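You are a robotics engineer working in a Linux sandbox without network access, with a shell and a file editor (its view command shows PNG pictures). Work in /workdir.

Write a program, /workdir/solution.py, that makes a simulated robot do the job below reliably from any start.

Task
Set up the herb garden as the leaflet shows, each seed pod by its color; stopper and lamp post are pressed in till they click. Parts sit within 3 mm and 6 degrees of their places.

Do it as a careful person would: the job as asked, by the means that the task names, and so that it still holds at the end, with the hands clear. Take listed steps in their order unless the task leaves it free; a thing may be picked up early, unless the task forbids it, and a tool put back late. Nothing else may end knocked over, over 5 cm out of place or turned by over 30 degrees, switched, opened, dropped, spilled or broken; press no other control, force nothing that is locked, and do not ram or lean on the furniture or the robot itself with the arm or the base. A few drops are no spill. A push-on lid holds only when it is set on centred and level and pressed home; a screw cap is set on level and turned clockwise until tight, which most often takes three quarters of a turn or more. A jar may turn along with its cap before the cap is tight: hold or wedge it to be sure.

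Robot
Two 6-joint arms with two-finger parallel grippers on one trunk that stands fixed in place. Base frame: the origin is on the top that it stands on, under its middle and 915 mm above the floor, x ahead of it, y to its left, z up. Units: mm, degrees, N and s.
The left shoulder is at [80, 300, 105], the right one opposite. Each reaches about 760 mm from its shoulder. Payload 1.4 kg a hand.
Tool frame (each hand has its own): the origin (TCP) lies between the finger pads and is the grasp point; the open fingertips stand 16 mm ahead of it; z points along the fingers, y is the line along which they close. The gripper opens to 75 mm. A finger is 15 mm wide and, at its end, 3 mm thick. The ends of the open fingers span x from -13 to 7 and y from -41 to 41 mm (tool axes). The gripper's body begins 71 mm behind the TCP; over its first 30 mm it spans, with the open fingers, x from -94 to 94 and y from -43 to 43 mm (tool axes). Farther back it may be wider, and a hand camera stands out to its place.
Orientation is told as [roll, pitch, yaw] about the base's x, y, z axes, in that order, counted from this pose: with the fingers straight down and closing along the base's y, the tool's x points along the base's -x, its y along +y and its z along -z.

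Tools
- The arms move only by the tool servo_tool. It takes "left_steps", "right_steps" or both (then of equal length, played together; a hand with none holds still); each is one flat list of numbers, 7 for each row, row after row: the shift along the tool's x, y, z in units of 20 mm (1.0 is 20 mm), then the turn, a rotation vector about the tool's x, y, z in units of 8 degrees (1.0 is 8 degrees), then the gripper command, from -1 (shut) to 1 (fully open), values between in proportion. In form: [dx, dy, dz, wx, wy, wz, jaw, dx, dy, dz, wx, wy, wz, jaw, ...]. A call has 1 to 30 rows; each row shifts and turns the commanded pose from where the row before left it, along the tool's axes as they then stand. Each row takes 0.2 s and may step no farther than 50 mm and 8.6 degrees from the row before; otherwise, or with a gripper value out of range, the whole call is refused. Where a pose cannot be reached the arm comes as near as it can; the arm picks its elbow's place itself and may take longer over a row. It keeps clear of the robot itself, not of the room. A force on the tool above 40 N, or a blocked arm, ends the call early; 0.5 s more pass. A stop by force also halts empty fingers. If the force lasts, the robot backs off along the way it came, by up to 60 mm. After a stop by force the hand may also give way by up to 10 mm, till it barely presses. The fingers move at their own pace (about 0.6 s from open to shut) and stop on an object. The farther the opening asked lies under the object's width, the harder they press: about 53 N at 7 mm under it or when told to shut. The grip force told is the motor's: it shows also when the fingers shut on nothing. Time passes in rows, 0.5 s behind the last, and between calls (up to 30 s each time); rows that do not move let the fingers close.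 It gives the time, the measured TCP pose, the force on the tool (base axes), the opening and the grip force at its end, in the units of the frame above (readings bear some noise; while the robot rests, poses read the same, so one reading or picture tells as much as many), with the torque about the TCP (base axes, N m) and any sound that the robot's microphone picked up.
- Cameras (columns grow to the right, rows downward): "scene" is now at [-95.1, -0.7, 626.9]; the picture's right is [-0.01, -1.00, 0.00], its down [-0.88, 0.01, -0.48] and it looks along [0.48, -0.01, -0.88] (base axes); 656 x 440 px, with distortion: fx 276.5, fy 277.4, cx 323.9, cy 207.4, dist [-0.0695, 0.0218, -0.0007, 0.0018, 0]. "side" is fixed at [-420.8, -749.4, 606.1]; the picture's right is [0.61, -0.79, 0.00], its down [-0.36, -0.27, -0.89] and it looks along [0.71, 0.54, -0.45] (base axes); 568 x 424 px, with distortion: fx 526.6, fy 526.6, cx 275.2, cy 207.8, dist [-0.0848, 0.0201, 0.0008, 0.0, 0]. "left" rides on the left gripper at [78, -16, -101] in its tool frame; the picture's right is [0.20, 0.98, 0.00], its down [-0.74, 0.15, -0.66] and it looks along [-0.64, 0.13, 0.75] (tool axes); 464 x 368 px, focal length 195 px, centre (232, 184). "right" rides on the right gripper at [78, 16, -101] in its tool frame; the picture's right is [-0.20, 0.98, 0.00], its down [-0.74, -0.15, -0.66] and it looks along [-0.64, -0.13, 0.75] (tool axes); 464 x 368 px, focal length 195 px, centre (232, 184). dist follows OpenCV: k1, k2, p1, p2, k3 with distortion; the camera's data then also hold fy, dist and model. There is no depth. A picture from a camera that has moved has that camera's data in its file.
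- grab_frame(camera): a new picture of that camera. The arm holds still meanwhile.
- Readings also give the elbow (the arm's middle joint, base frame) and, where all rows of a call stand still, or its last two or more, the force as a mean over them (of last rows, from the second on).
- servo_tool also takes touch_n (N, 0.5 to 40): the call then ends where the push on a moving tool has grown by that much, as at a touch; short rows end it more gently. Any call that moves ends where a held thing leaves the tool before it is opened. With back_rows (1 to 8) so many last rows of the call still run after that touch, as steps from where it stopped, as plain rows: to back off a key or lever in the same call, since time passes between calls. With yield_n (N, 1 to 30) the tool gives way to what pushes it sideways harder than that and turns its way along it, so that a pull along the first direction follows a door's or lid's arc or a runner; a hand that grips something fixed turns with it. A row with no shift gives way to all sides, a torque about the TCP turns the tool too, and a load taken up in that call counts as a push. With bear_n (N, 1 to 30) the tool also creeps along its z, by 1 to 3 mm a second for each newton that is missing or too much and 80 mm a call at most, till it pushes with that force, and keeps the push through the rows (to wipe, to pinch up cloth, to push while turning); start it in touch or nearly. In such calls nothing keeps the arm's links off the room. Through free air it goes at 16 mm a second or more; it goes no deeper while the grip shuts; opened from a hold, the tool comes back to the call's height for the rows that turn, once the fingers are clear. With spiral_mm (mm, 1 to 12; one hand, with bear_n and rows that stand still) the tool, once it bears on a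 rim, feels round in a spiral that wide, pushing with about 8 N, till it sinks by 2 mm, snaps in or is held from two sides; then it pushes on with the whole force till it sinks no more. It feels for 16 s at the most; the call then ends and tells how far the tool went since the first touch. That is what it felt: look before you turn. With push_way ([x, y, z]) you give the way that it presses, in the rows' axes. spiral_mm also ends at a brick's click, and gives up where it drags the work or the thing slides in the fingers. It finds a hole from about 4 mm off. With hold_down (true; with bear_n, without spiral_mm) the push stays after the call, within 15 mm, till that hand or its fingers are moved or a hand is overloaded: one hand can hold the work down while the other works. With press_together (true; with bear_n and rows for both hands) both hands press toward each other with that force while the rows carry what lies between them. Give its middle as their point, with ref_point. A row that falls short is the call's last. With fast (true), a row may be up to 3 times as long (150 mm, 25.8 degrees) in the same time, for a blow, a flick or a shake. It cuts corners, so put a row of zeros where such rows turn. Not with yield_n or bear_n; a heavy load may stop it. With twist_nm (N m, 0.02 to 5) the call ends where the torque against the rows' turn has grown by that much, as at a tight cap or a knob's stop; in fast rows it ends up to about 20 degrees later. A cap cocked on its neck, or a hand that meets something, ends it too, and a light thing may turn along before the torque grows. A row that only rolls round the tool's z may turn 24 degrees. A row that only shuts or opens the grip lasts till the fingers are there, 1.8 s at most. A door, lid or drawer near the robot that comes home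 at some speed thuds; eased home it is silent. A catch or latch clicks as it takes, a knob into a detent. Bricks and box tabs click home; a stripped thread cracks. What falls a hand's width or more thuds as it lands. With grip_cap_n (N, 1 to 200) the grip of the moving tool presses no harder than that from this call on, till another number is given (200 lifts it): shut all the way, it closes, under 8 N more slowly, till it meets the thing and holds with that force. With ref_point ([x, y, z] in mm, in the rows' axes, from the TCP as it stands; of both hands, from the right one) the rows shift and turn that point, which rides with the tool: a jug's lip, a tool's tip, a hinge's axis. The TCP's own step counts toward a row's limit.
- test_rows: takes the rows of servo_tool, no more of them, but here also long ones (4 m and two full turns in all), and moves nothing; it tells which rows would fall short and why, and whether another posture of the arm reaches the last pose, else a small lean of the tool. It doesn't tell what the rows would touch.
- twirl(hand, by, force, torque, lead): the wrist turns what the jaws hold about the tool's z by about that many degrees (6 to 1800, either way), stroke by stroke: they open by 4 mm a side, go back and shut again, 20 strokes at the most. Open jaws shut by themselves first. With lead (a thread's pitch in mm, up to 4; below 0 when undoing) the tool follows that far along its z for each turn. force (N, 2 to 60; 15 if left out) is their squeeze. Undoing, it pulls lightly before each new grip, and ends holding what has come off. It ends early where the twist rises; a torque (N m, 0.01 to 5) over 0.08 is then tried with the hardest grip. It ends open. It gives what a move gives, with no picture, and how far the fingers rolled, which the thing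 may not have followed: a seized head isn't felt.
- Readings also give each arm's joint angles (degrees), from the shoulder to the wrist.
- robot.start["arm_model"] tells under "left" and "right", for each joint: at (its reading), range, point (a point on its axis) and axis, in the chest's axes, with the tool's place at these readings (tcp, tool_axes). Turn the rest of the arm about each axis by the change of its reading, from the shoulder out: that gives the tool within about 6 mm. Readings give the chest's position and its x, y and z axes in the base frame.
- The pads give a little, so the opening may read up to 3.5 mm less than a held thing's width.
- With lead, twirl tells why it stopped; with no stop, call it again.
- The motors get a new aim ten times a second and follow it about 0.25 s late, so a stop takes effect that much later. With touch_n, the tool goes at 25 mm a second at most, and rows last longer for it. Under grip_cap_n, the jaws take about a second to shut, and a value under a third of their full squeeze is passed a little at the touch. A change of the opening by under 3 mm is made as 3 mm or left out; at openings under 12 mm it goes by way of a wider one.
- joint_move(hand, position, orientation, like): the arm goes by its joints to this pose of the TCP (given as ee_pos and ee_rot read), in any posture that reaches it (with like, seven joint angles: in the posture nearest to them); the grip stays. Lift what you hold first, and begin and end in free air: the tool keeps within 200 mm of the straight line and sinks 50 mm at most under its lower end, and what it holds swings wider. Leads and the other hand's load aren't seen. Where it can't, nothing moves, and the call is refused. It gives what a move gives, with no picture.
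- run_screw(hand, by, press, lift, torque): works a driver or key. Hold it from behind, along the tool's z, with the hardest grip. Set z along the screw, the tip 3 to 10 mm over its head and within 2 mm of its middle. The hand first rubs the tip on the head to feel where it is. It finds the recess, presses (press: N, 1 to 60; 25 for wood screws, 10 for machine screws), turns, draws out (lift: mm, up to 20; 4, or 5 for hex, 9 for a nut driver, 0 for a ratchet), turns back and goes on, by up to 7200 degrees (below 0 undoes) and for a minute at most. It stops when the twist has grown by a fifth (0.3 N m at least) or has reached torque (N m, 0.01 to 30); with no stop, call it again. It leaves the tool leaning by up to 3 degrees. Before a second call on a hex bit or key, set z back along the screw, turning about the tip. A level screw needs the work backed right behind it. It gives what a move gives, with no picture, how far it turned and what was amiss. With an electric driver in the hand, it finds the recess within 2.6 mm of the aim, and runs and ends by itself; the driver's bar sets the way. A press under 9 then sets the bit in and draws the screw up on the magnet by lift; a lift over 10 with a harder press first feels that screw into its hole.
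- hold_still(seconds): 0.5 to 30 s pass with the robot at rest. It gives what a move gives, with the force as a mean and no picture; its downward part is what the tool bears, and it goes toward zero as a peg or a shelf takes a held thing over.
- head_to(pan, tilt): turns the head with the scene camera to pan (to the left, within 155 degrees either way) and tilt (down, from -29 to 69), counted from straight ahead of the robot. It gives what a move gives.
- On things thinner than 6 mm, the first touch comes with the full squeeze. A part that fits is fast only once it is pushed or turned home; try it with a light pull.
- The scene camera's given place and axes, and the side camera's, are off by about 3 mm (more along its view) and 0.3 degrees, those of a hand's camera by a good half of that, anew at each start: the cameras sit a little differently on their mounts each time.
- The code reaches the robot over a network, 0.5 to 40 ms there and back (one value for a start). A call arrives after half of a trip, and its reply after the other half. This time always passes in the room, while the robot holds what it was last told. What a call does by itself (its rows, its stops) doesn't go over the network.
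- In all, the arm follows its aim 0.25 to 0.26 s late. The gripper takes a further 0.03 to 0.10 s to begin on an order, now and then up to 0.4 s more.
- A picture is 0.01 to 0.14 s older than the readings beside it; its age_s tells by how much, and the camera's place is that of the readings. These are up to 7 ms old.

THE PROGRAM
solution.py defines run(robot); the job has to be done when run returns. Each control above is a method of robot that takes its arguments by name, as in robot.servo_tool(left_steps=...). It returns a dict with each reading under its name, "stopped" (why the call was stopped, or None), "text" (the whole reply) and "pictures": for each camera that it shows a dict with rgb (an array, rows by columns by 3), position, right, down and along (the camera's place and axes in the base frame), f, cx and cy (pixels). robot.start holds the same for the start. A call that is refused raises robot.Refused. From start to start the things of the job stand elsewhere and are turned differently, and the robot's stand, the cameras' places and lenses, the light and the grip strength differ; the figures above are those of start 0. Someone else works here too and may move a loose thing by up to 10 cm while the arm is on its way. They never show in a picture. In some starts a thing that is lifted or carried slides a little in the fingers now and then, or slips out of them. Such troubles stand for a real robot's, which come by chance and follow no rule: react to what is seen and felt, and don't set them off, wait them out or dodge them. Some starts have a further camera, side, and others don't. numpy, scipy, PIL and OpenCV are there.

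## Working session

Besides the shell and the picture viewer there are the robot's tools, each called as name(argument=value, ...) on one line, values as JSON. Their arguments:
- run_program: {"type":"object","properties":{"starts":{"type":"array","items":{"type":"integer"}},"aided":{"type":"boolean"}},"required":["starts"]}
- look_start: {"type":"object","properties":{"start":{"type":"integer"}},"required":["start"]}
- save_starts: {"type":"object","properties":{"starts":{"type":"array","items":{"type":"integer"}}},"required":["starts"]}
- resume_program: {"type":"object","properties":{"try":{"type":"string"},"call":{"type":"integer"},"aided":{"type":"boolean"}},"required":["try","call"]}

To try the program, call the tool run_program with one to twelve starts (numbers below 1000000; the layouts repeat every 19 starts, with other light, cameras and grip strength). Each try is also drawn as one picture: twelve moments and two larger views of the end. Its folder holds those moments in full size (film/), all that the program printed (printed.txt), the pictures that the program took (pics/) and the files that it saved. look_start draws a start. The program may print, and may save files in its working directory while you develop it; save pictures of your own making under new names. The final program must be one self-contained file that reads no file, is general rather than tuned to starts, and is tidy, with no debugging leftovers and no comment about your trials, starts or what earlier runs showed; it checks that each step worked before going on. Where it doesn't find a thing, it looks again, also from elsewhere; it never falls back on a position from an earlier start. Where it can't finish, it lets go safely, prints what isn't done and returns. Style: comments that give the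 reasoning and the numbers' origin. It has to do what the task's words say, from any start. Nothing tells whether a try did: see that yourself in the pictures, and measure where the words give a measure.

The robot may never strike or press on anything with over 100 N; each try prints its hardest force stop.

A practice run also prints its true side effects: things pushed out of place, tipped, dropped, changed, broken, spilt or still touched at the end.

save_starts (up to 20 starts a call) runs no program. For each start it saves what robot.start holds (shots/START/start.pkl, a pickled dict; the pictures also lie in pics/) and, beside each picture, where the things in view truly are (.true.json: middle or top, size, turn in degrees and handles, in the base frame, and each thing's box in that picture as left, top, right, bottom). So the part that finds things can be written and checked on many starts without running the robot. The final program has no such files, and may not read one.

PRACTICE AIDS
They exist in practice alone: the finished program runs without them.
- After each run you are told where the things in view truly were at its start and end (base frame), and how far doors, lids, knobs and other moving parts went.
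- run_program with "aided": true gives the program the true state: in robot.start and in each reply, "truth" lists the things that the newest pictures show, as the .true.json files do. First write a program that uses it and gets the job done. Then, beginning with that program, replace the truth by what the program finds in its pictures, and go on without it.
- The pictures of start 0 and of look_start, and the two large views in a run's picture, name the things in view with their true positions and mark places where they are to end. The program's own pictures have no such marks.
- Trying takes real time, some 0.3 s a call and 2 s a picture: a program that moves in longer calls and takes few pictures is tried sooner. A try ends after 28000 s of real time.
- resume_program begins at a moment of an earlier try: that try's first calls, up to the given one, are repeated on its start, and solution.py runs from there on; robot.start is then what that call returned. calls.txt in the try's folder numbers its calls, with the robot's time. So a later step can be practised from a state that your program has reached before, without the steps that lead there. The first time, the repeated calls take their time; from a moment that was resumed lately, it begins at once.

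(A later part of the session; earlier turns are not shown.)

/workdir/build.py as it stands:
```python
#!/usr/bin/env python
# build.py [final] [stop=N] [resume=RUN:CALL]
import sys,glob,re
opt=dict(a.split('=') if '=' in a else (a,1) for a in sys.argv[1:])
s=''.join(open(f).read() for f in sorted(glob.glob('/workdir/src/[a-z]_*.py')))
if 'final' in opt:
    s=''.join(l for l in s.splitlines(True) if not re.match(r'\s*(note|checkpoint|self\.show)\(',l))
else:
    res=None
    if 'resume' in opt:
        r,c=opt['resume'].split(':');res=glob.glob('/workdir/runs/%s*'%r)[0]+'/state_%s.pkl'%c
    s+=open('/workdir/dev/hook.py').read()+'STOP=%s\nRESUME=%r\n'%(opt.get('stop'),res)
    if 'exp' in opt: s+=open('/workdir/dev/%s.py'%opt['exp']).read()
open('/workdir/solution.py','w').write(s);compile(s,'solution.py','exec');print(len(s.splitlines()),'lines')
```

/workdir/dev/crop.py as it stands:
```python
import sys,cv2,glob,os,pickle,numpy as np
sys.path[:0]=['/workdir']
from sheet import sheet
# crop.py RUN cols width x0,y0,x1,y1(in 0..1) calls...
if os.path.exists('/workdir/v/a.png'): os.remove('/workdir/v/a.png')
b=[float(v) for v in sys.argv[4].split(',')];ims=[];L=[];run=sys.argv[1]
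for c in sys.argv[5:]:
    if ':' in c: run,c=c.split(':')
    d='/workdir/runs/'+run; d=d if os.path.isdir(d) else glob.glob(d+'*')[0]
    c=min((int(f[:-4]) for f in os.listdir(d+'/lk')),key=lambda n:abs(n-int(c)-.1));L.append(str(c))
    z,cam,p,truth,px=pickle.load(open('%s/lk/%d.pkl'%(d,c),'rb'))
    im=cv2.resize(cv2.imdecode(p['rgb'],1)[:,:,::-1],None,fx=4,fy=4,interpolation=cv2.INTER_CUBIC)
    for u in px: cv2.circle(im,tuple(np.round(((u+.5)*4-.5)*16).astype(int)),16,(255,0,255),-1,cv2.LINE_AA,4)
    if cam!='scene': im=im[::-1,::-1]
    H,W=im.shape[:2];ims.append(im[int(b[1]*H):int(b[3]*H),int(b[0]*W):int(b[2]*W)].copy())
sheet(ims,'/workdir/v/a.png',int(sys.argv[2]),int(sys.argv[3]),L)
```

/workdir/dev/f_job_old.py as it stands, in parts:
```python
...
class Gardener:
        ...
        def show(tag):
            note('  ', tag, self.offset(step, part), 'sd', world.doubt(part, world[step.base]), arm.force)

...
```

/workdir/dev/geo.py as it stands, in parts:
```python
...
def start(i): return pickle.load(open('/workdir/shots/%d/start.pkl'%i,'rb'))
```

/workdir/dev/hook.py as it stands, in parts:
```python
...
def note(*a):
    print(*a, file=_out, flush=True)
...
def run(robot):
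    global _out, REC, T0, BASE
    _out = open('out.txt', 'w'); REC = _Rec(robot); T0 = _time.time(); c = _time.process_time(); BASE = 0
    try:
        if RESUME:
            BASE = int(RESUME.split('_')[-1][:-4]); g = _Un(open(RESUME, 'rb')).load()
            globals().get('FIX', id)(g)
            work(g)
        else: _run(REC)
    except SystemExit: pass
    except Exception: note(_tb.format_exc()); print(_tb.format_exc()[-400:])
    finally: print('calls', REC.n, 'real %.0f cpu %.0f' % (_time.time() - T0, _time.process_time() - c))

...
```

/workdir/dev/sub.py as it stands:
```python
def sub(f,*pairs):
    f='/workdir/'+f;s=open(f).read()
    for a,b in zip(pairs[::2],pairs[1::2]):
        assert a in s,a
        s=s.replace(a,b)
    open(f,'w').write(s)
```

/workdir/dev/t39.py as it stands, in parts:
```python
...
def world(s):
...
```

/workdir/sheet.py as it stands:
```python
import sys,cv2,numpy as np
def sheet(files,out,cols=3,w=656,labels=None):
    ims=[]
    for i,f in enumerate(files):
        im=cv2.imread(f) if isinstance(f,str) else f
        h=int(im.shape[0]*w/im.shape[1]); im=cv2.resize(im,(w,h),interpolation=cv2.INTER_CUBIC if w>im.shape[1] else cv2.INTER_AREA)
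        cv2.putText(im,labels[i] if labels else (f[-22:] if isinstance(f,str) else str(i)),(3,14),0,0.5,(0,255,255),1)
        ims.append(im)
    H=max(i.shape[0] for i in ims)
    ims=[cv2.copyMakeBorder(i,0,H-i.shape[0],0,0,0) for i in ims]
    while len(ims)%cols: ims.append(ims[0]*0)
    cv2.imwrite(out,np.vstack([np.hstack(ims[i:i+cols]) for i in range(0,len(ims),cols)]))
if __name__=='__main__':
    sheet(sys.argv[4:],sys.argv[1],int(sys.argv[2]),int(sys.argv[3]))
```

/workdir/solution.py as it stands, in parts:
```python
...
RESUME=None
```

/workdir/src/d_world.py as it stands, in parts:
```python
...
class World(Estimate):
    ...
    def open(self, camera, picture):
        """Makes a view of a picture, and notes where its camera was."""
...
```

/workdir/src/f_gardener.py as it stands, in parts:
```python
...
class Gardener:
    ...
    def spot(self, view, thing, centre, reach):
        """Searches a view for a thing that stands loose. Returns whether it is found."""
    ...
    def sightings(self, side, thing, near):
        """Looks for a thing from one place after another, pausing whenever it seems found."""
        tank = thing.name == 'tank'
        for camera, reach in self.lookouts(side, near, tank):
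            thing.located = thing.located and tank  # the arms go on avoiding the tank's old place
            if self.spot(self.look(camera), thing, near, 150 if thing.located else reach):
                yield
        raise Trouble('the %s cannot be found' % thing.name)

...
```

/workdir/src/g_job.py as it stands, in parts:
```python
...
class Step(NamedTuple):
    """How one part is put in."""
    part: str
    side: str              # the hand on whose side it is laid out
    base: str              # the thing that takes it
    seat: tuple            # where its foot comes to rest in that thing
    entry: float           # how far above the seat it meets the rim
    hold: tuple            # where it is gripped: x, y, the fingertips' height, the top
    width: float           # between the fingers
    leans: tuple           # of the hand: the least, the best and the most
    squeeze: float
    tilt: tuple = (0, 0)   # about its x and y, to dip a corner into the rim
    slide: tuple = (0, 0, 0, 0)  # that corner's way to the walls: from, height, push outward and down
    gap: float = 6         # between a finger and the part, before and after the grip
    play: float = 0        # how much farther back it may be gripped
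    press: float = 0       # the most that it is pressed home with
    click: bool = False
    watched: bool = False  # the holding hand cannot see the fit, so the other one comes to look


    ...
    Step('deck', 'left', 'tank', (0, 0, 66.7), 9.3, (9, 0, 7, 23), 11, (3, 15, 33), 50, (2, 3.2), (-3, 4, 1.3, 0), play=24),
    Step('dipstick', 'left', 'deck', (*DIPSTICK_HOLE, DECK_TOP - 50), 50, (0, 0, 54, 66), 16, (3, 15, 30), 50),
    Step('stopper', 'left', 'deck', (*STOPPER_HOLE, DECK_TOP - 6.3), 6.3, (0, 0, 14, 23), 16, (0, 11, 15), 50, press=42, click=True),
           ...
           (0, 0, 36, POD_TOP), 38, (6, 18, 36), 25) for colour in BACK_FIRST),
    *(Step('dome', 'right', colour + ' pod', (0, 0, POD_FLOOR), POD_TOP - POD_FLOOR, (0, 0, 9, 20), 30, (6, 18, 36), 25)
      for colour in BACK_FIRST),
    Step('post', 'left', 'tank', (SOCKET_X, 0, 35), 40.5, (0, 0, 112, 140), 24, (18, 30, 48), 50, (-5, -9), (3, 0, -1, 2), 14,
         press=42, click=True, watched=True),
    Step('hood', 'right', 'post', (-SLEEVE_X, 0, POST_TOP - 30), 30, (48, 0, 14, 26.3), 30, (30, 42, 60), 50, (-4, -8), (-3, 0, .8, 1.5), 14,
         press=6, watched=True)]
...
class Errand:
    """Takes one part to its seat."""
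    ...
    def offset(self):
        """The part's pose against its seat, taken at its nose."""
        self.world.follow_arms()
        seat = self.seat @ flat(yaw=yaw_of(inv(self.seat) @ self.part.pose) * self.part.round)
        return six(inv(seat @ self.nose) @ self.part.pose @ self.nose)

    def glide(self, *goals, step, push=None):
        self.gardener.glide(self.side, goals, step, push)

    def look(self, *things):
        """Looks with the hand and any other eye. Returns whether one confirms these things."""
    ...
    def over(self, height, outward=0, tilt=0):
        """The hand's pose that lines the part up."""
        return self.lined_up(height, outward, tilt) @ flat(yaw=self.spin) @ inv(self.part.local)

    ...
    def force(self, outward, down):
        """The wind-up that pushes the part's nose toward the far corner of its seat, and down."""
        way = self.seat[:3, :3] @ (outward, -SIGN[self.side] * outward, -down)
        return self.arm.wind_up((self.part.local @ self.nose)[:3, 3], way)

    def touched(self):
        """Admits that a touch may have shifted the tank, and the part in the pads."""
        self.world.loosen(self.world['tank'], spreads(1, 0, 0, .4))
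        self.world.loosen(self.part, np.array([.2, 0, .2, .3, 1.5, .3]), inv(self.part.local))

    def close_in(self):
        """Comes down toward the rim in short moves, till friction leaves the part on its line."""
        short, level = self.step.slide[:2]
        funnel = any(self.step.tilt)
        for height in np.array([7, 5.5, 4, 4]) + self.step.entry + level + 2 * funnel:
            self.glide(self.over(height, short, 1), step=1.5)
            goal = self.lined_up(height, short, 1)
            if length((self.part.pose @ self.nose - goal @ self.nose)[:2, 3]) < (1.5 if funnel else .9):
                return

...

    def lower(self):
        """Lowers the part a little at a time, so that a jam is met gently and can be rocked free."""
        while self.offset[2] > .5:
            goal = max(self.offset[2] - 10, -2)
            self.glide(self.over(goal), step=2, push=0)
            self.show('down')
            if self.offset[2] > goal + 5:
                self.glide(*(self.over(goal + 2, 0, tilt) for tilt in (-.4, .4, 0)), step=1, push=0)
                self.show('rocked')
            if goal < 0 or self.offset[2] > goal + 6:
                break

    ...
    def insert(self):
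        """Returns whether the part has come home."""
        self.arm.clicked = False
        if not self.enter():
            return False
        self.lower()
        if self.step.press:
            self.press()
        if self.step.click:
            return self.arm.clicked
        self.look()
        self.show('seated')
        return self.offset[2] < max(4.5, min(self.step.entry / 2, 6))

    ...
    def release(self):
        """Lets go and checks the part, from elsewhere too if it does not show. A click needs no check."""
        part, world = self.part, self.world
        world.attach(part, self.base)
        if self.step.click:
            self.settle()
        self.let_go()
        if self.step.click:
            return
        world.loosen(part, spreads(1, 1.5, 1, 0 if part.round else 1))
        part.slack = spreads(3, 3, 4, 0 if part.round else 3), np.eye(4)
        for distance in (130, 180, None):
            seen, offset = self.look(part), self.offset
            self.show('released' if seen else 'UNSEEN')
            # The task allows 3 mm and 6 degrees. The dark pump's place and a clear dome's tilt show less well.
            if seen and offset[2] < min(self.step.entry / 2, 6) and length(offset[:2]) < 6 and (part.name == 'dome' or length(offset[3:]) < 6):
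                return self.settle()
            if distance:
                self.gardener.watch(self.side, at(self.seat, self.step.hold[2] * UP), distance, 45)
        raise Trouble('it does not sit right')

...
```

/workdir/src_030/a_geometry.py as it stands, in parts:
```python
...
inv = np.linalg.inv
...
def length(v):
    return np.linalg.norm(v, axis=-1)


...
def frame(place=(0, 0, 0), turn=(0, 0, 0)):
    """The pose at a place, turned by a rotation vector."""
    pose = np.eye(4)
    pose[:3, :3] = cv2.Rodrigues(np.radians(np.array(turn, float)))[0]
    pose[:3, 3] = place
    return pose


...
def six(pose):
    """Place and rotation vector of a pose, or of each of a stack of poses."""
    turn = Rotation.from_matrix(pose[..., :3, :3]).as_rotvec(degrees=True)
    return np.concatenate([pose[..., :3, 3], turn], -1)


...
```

View /workdir/v/a.png

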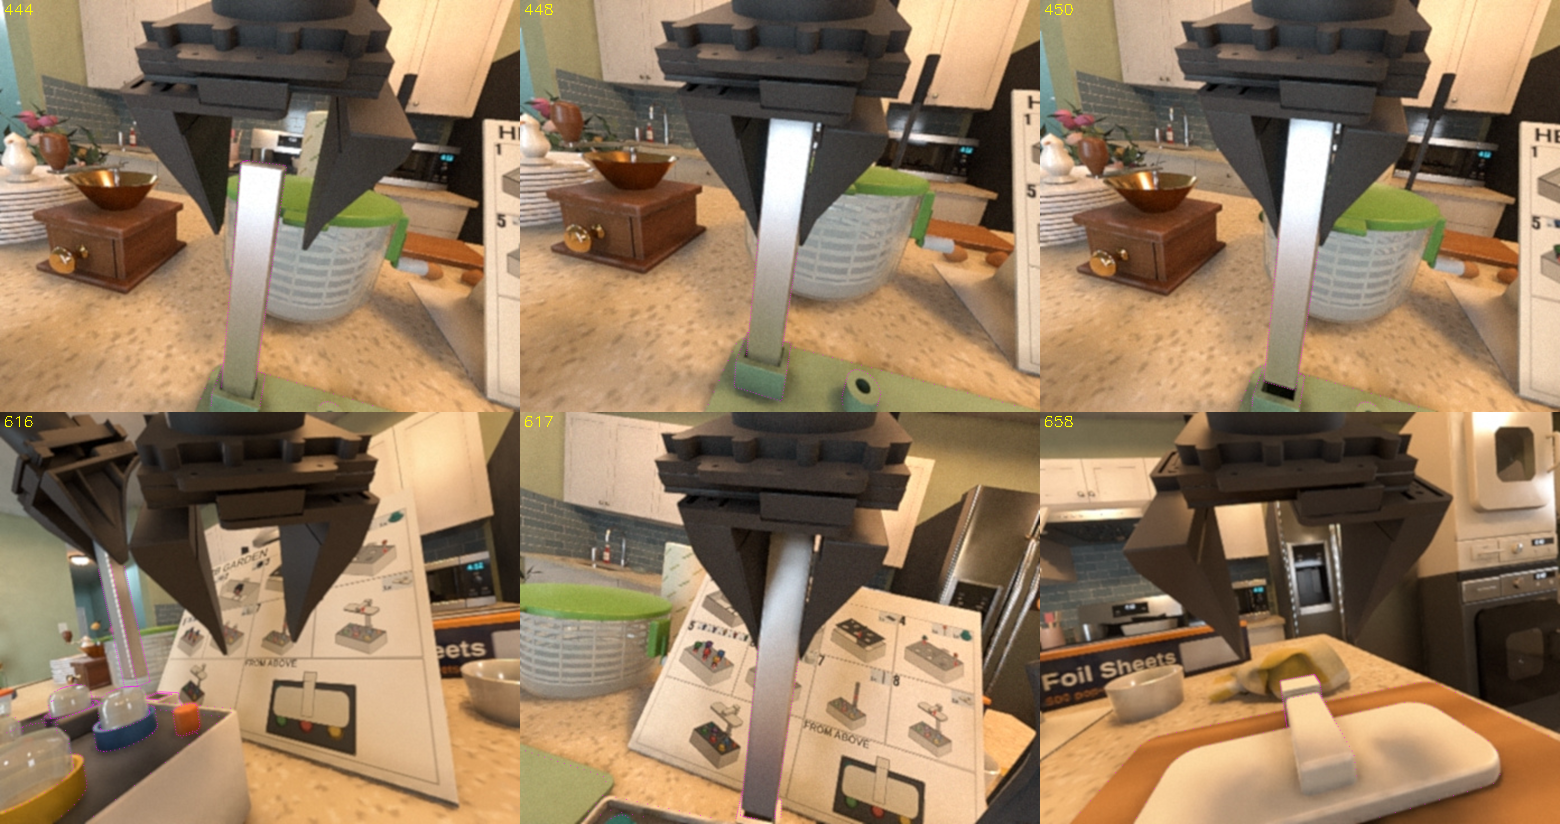

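```bash
cd /workdir; grep -n -B3 -A1 "spot dome" runs/034_start4/out.txt | tail -n 12 | cut -c1-120; grep -n -B3 -A1 "spot dome" runs/034_start20/out.txt | tail -n 6 | cut -c1-120; grep -n -A8 "== dome yellow" runs/034_start53/out.txt | cut -c1-120;  python dev/crop.py 034_start53 3 520 0,0,1,1 297 299 301 303 305 && echo ok
```

```text
20:   spot dome 0.60 [ 304.5 -477.3    9.     0.     0.     0. ]
21:   spot dome 0.37 [ 304.5 -536.5    9.     0.     0.     0. ]
22-## call 11 t 71
--
500-## call 370 t 2201
501-== dome yellow pod
502-   look 372 right  | all 0.61
503:   spot dome 0.00 None
504-   travel right [ 359.8 -300.1  300. ] room 18 at 150 [ 3.8  1.  -1.7  0.4 -0.2  0. ]
505-   look 376 scene  | all 0.64
506:   spot dome 0.52 [ 302.7 -537.4    9.     0.     0.     0. ]
507-   plan cost 0.0 lean 18 back 0 turn -45 spin 90
--
442-   look 337 right dome 0.03 | all 0.54
443-   glide [-0.  -0.  -0.8 -0.  -0.3  0. ] [ 0.  -0.1 -3. ]
444-   look 340 right  | all 0.64
445:   spot dome 0.82 [ 335.3 -319.     9.     0.     0.     0. ]
446-   plan cost 0.0 lean 18 back 0 turn 0 spin 45
598:== dome yellow pod
599-   look 449 right  | all 0.61
600-   spot dome 0.00 None
601-   travel right [ 360. -300.  300.] room 18 at 150 [ 3.6 -2.4 -1.1  0.2 -0.1  0.1]
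602-   look 453 scene  | all 0.65
603-   spot dome 0.37 [ 127.2 -405.3    0.     0.     0.     0. ]
604-   watch cost 13.2 room 105 range 251
605-   travel right [ 342.6 -417.6  154.4] room 18 at 0 [-0.2 -2.8  1.1 -0.2 -0.3  0.2]
606-   look 455 right  | all 0.68
ok
```

View /workdir/v/a.png

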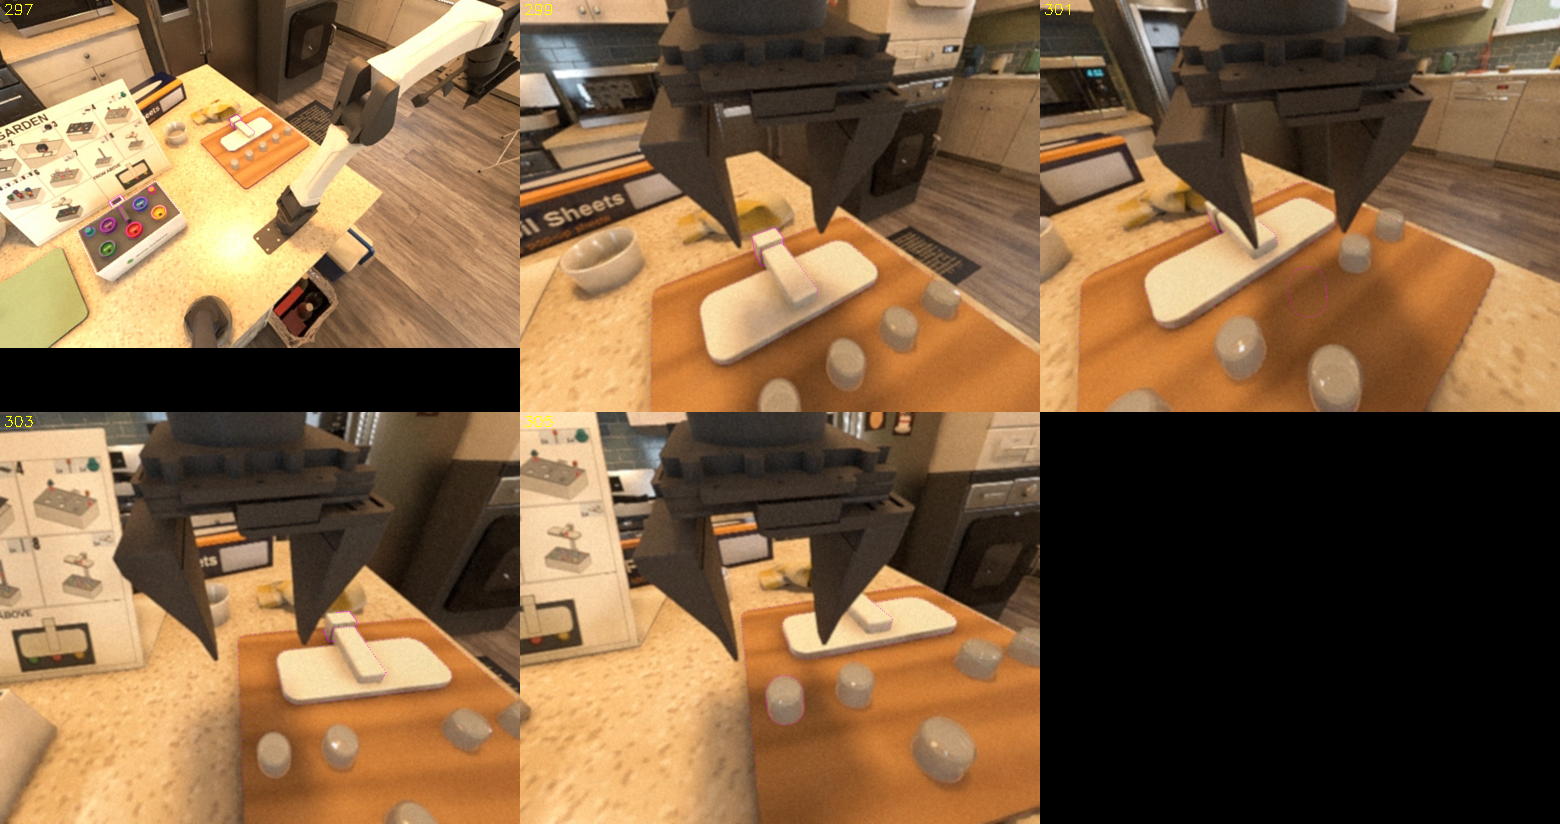

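```bash
cd /workdir; cat > dev/t47.py <<'E'
import sys,glob,re,numpy as np,collections
np.set_printoptions(precision=1,suppress=True,linewidth=200)
D=collections.defaultdict(list)
for d in sorted(sum((glob.glob('/workdir/runs/%s*'%r) for r in sys.argv[2:]),[])):
    for l in open(d+'/out.txt'):
        w=l.split()
        if not w: continue
        if w[0]=='==': part=w[1] if w[2]!='pod' else 'pod'
        if w[0]==sys.argv[1]:
            v=[float(x) for x in re.findall(r'-?\d+\.?\d*',l.split(']')[0])]
            D[part].append([np.hypot(*v[:2]),v[2],np.hypot(*v[3:5]),abs(v[5])])
for k,v in D.items():
    v=np.array(v);print('%-9s'%k,len(v),*['%s %s'%(n,np.percentile(v[:,i],[0,50,90,97,100])) for i,n in enumerate(['lat','z','tilt','yaw'])])
E
python dev/t47.py released 034 030; python dev/t47.py IN 034
```

```text
pump      25 lat [2.4 3.7 4.9 6.2 8.7] z [-4.9 -2.6 -1.7 -1.4 -1.3] tilt [1.7 2.7 3.3 3.7 4.3] yaw [0.1 0.5 0.9 1.1 1.2]
deck      23 lat [0.3 0.8 1.2 1.3 1.3] z [-0.9 -0.1  0.3  0.5  0.7] tilt [0.  0.4 0.6 0.8 1.1] yaw [0.  0.1 0.2 0.4 0.5]
dipstick  22 lat [0.2 0.5 1.  1.3 1.7] z [-0.7  0.4  1.   1.2  1.2] tilt [0.2 0.5 1.  1.1 1.3] yaw [0. 0. 0. 0. 0.]
pod       110 lat [0.  0.7 1.4 1.6 2.4] z [-1.5 -0.1  0.6  0.8  1.2] tilt [0.  0.5 0.9 1.3 1.5] yaw [0. 0. 0. 0. 0.]
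dome      108 lat [0.  0.7 1.3 1.7 5.3] z [-2.  -0.9 -0.3  0.6  3.2] tilt [ 0.1  0.5  1.1  2.1 13.8] yaw [0.  0.  0.  0.  0.3]
hood      34 lat [0.3 1.3 2.5 3.3 3.4] z [-5.2  3.4  4.   4.8  4.9] tilt [0.3 1.3 1.7 1.8 3. ] yaw [0.1 0.9 1.6 2.7 2.8]
pump      12 lat [0.7 2.5 3.1 3.3 3.4] z [-1.7 -0.6  0.7  1.9  2.5] tilt [0.5 1.1 1.7 1.8 1.9] yaw [0.  0.2 0.6 0.6 0.6]
deck      12 lat [0.3 0.9 1.3 1.3 1.3] z [-0.5  0.1  0.8  1.   1.1] tilt [0.  0.3 0.6 0.6 0.6] yaw [0.  0.1 0.2 0.2 0.2]
dipstick  12 lat [0.5 0.9 1.6 2.  2.1] z [40.9 44.8 46.  46.3 46.4] tilt [0.1 1.  1.6 1.8 1.9] yaw [0. 0. 0. 0. 0.]
stopper   12 lat [0.4 0.8 1.3 1.4 1.5] z [-0.8  1.   2.   2.6  2.9] tilt [0.1 0.3 0.6 0.7 0.7] yaw [0. 0. 0. 0. 0.]
pod       60 lat [0.2 1.2 2.7 3.4 4.3] z [21.3 27.2 28.9 29.3 29.9] tilt [0.1 0.6 2.6 3.1 3.2] yaw [0. 0. 0. 0. 0.]
dome      59 lat [0.1 0.8 1.8 2.1 4.4] z [-1.1  1.4  3.   3.8  3.9] tilt [0.  0.2 0.8 1.  1.9] yaw [0. 0. 0. 0. 0.]
post      12 lat [0.1 1.5 3.2 3.5 3.6] z [20.  26.4 32.  33.1 33.5] tilt [0.2 0.4 0.6 0.6 0.7] yaw [0.  0.1 0.3 0.4 0.4]
hood      12 lat [0.2 1.5 2.2 2.7 3. ] z [ 5.5 11.8 14.5 18.3 20.1] tilt [0.4 0.8 1.1 1.4 1.5] yaw [0.  0.1 0.5 0.7 0.8]
```

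```bash
cd /workdir; cp -r src src_034; cat > dev/e20.py <<'E'
from sub import sub
sub('src/g_job.py',
"""    click: bool = False
""","""    drop: float = 0        # how far it falls into its seat, where the arm must not bear on it
    click: bool = False
""",
"(0, 0, 54, 66), 16, (3, 15, 30), 50),","(0, 0, 54, 66), 16, (3, 15, 30), 50, watched=True),",
"""(0, 0, 9, 20), 30, (6, 18, 36), 25)
      for colour""","""(0, 0, 9, 20), 30, (6, 18, 36), 25,
           drop=4, watched=True) for colour""",
"POST_TOP - 30), 30,","POST_TOP - 27), 27,",
"""        for height in np.array([7, 5.5, 4, 4]) + self.step.entry + level + 2 * funnel:""",
"""        for height in np.array([7, 5.5, 4, 4]) + self.step.entry + level + 2 * funnel - 1.5 * bool(self.step.drop):""",
"""    def lower(self):""",
'''    def dangle(self):
        """Steers the part by sight till it hangs just inside its rim. Returns whether it does."""
        step = self.step
        self.glide(self.over(step.entry + 10), step=3)
        self.look()
        self.show('seen')
        self.close_in()
        for _ in range(3):
            self.glide(self.over(step.drop), step=1.5)
            self.touched()
            if not self.look(self.part) or length(self.offset[:2]) > 1.6 or length(self.offset[3:]) > 5:
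                break
            self.show('hangs')
            if self.offset[2] < step.drop + 1.5:
                return True
        self.show('BLOCKED')
        return False

    def lower(self):''',
"""        self.arm.clicked = False
        if not self.enter():""","""        self.arm.clicked = False
        if self.step.drop:
            return self.dangle()
        if not self.enter():""",
"""            # The task allows 3 mm and 6 degrees. The dark pump's place and a clear dome's tilt show less well.
            if seen and offset[2] < min(self.step.entry / 2, 6) and length(offset[:2]) < 6 and (part.name == 'dome' or length(offset[3:]) < 6):""",
"""            # Within its rim a part has a millimetre of play, so its height and tilt tell the most.
            if seen and offset[2] < min(self.step.entry / 4, 4) and length(offset[:2]) < 6 and length(offset[3:]) < 6:""")
sub('src/f_gardener.py',
"""            if self.spot(self.look(camera), thing, near, 150 if thing.located else reach):
                yield
""","""            view = self.look(camera)
            if self.spot(view, thing, near, 150 if thing.located else reach):
                for twin in self.world.things:
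                    if twin.name == thing.name and not twin.located:
                        self.spot(view, twin, near, reach)
                yield
""")
sub('dev/hook.py',"        if RESUME:","        if RESUME and robot.start['t'] > 1:")
E
PYTHONPATH=/workdir/dev:$PYTHONPATH python dev/e20.py
cat > dev/x7.py <<'E'

_dangle = Errand.dangle
def dangle(self):
    g = self.gardener
    if (int(abs(REC.start['left_ee_pos'][0] * 10 + REC.start['right_ee_pos'][1] * 10)) + len(g.done)) % 2 and not hasattr(self, 'tried'):
        self.tried = True; step = self.step
        note('   variant A')
        self.glide(self.over(step.entry + 10), step=3)
        self.look()
        self.show('seen')
        for height in (5, 3.5, 2, 1.5, 1.5, 1.5):
            self.glide(self.over(step.entry + height), step=1.5)
            if height < 3 and length(self.offset[:2]) < 1:
                break
        ok = self.look(self.part)
        self.show('hangs')
        return ok and length(self.offset[:2]) < 1.6
    note('   variant B')
    return _dangle(self)
Errand.dangle = dangle

_enter = Errand.enter
def _posttruth(e):
    note('   POST', [(x['name'][:12], x['centre'], x['yaw'], x['tilt']) for x in REC.truth if 'post' in x['name'] or 'tank' in x['name']], 'hand', six(inv(e.seat) @ e.hand), 'q', e.arm.joints, 'w', e.arm.width)
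def enter(self):
    ok = _enter(self)
    if self.part.name == 'post' and BASE:
        g = self.gardener
        g.robot.head_to(pan=150, tilt=0); g.robot.grab_frame(camera='scene')
        self.look(); self.show('looked'); _posttruth(self)
        if not ok:
            for name, turn in (('yaw+', (0, 0, 4)), ('yaw-', (0, 0, -4)), ('x+', (2.5, 0, 0)), ('x-', (-2.5, 0, 0)), ('y+', (0, 2.5, 0)), ('y-', (0, -2.5, 0)), ('0', (0, 0, 0))):
                z = self.offset[2]
                self.glide(self.seat @ frame((0, 0, z - 2), turn) @ inv(self.part.local), step=1, push=self.force(0, 4))
                self.look(); self.show(name); _posttruth(self)
                if self.offset[2] < 27: return True
    return ok
Errand.enter = enter
def FIX(g):
    global STOP
    STOP = 15
E
python build.py exp=x7 resume=034_start20:439 && sed -n 436,442p runs/034_start20/calls.txt | cut -c1-100
```

```text
1804 lines
436 825.5 s servo_tool
437 826.9 s servo_tool
438 829.6 s servo_tool
439 829.7 s grab_frame
440 834.8 s servo_tool
441 838.1 s servo_tool
442 838.1 s grab_frame
```

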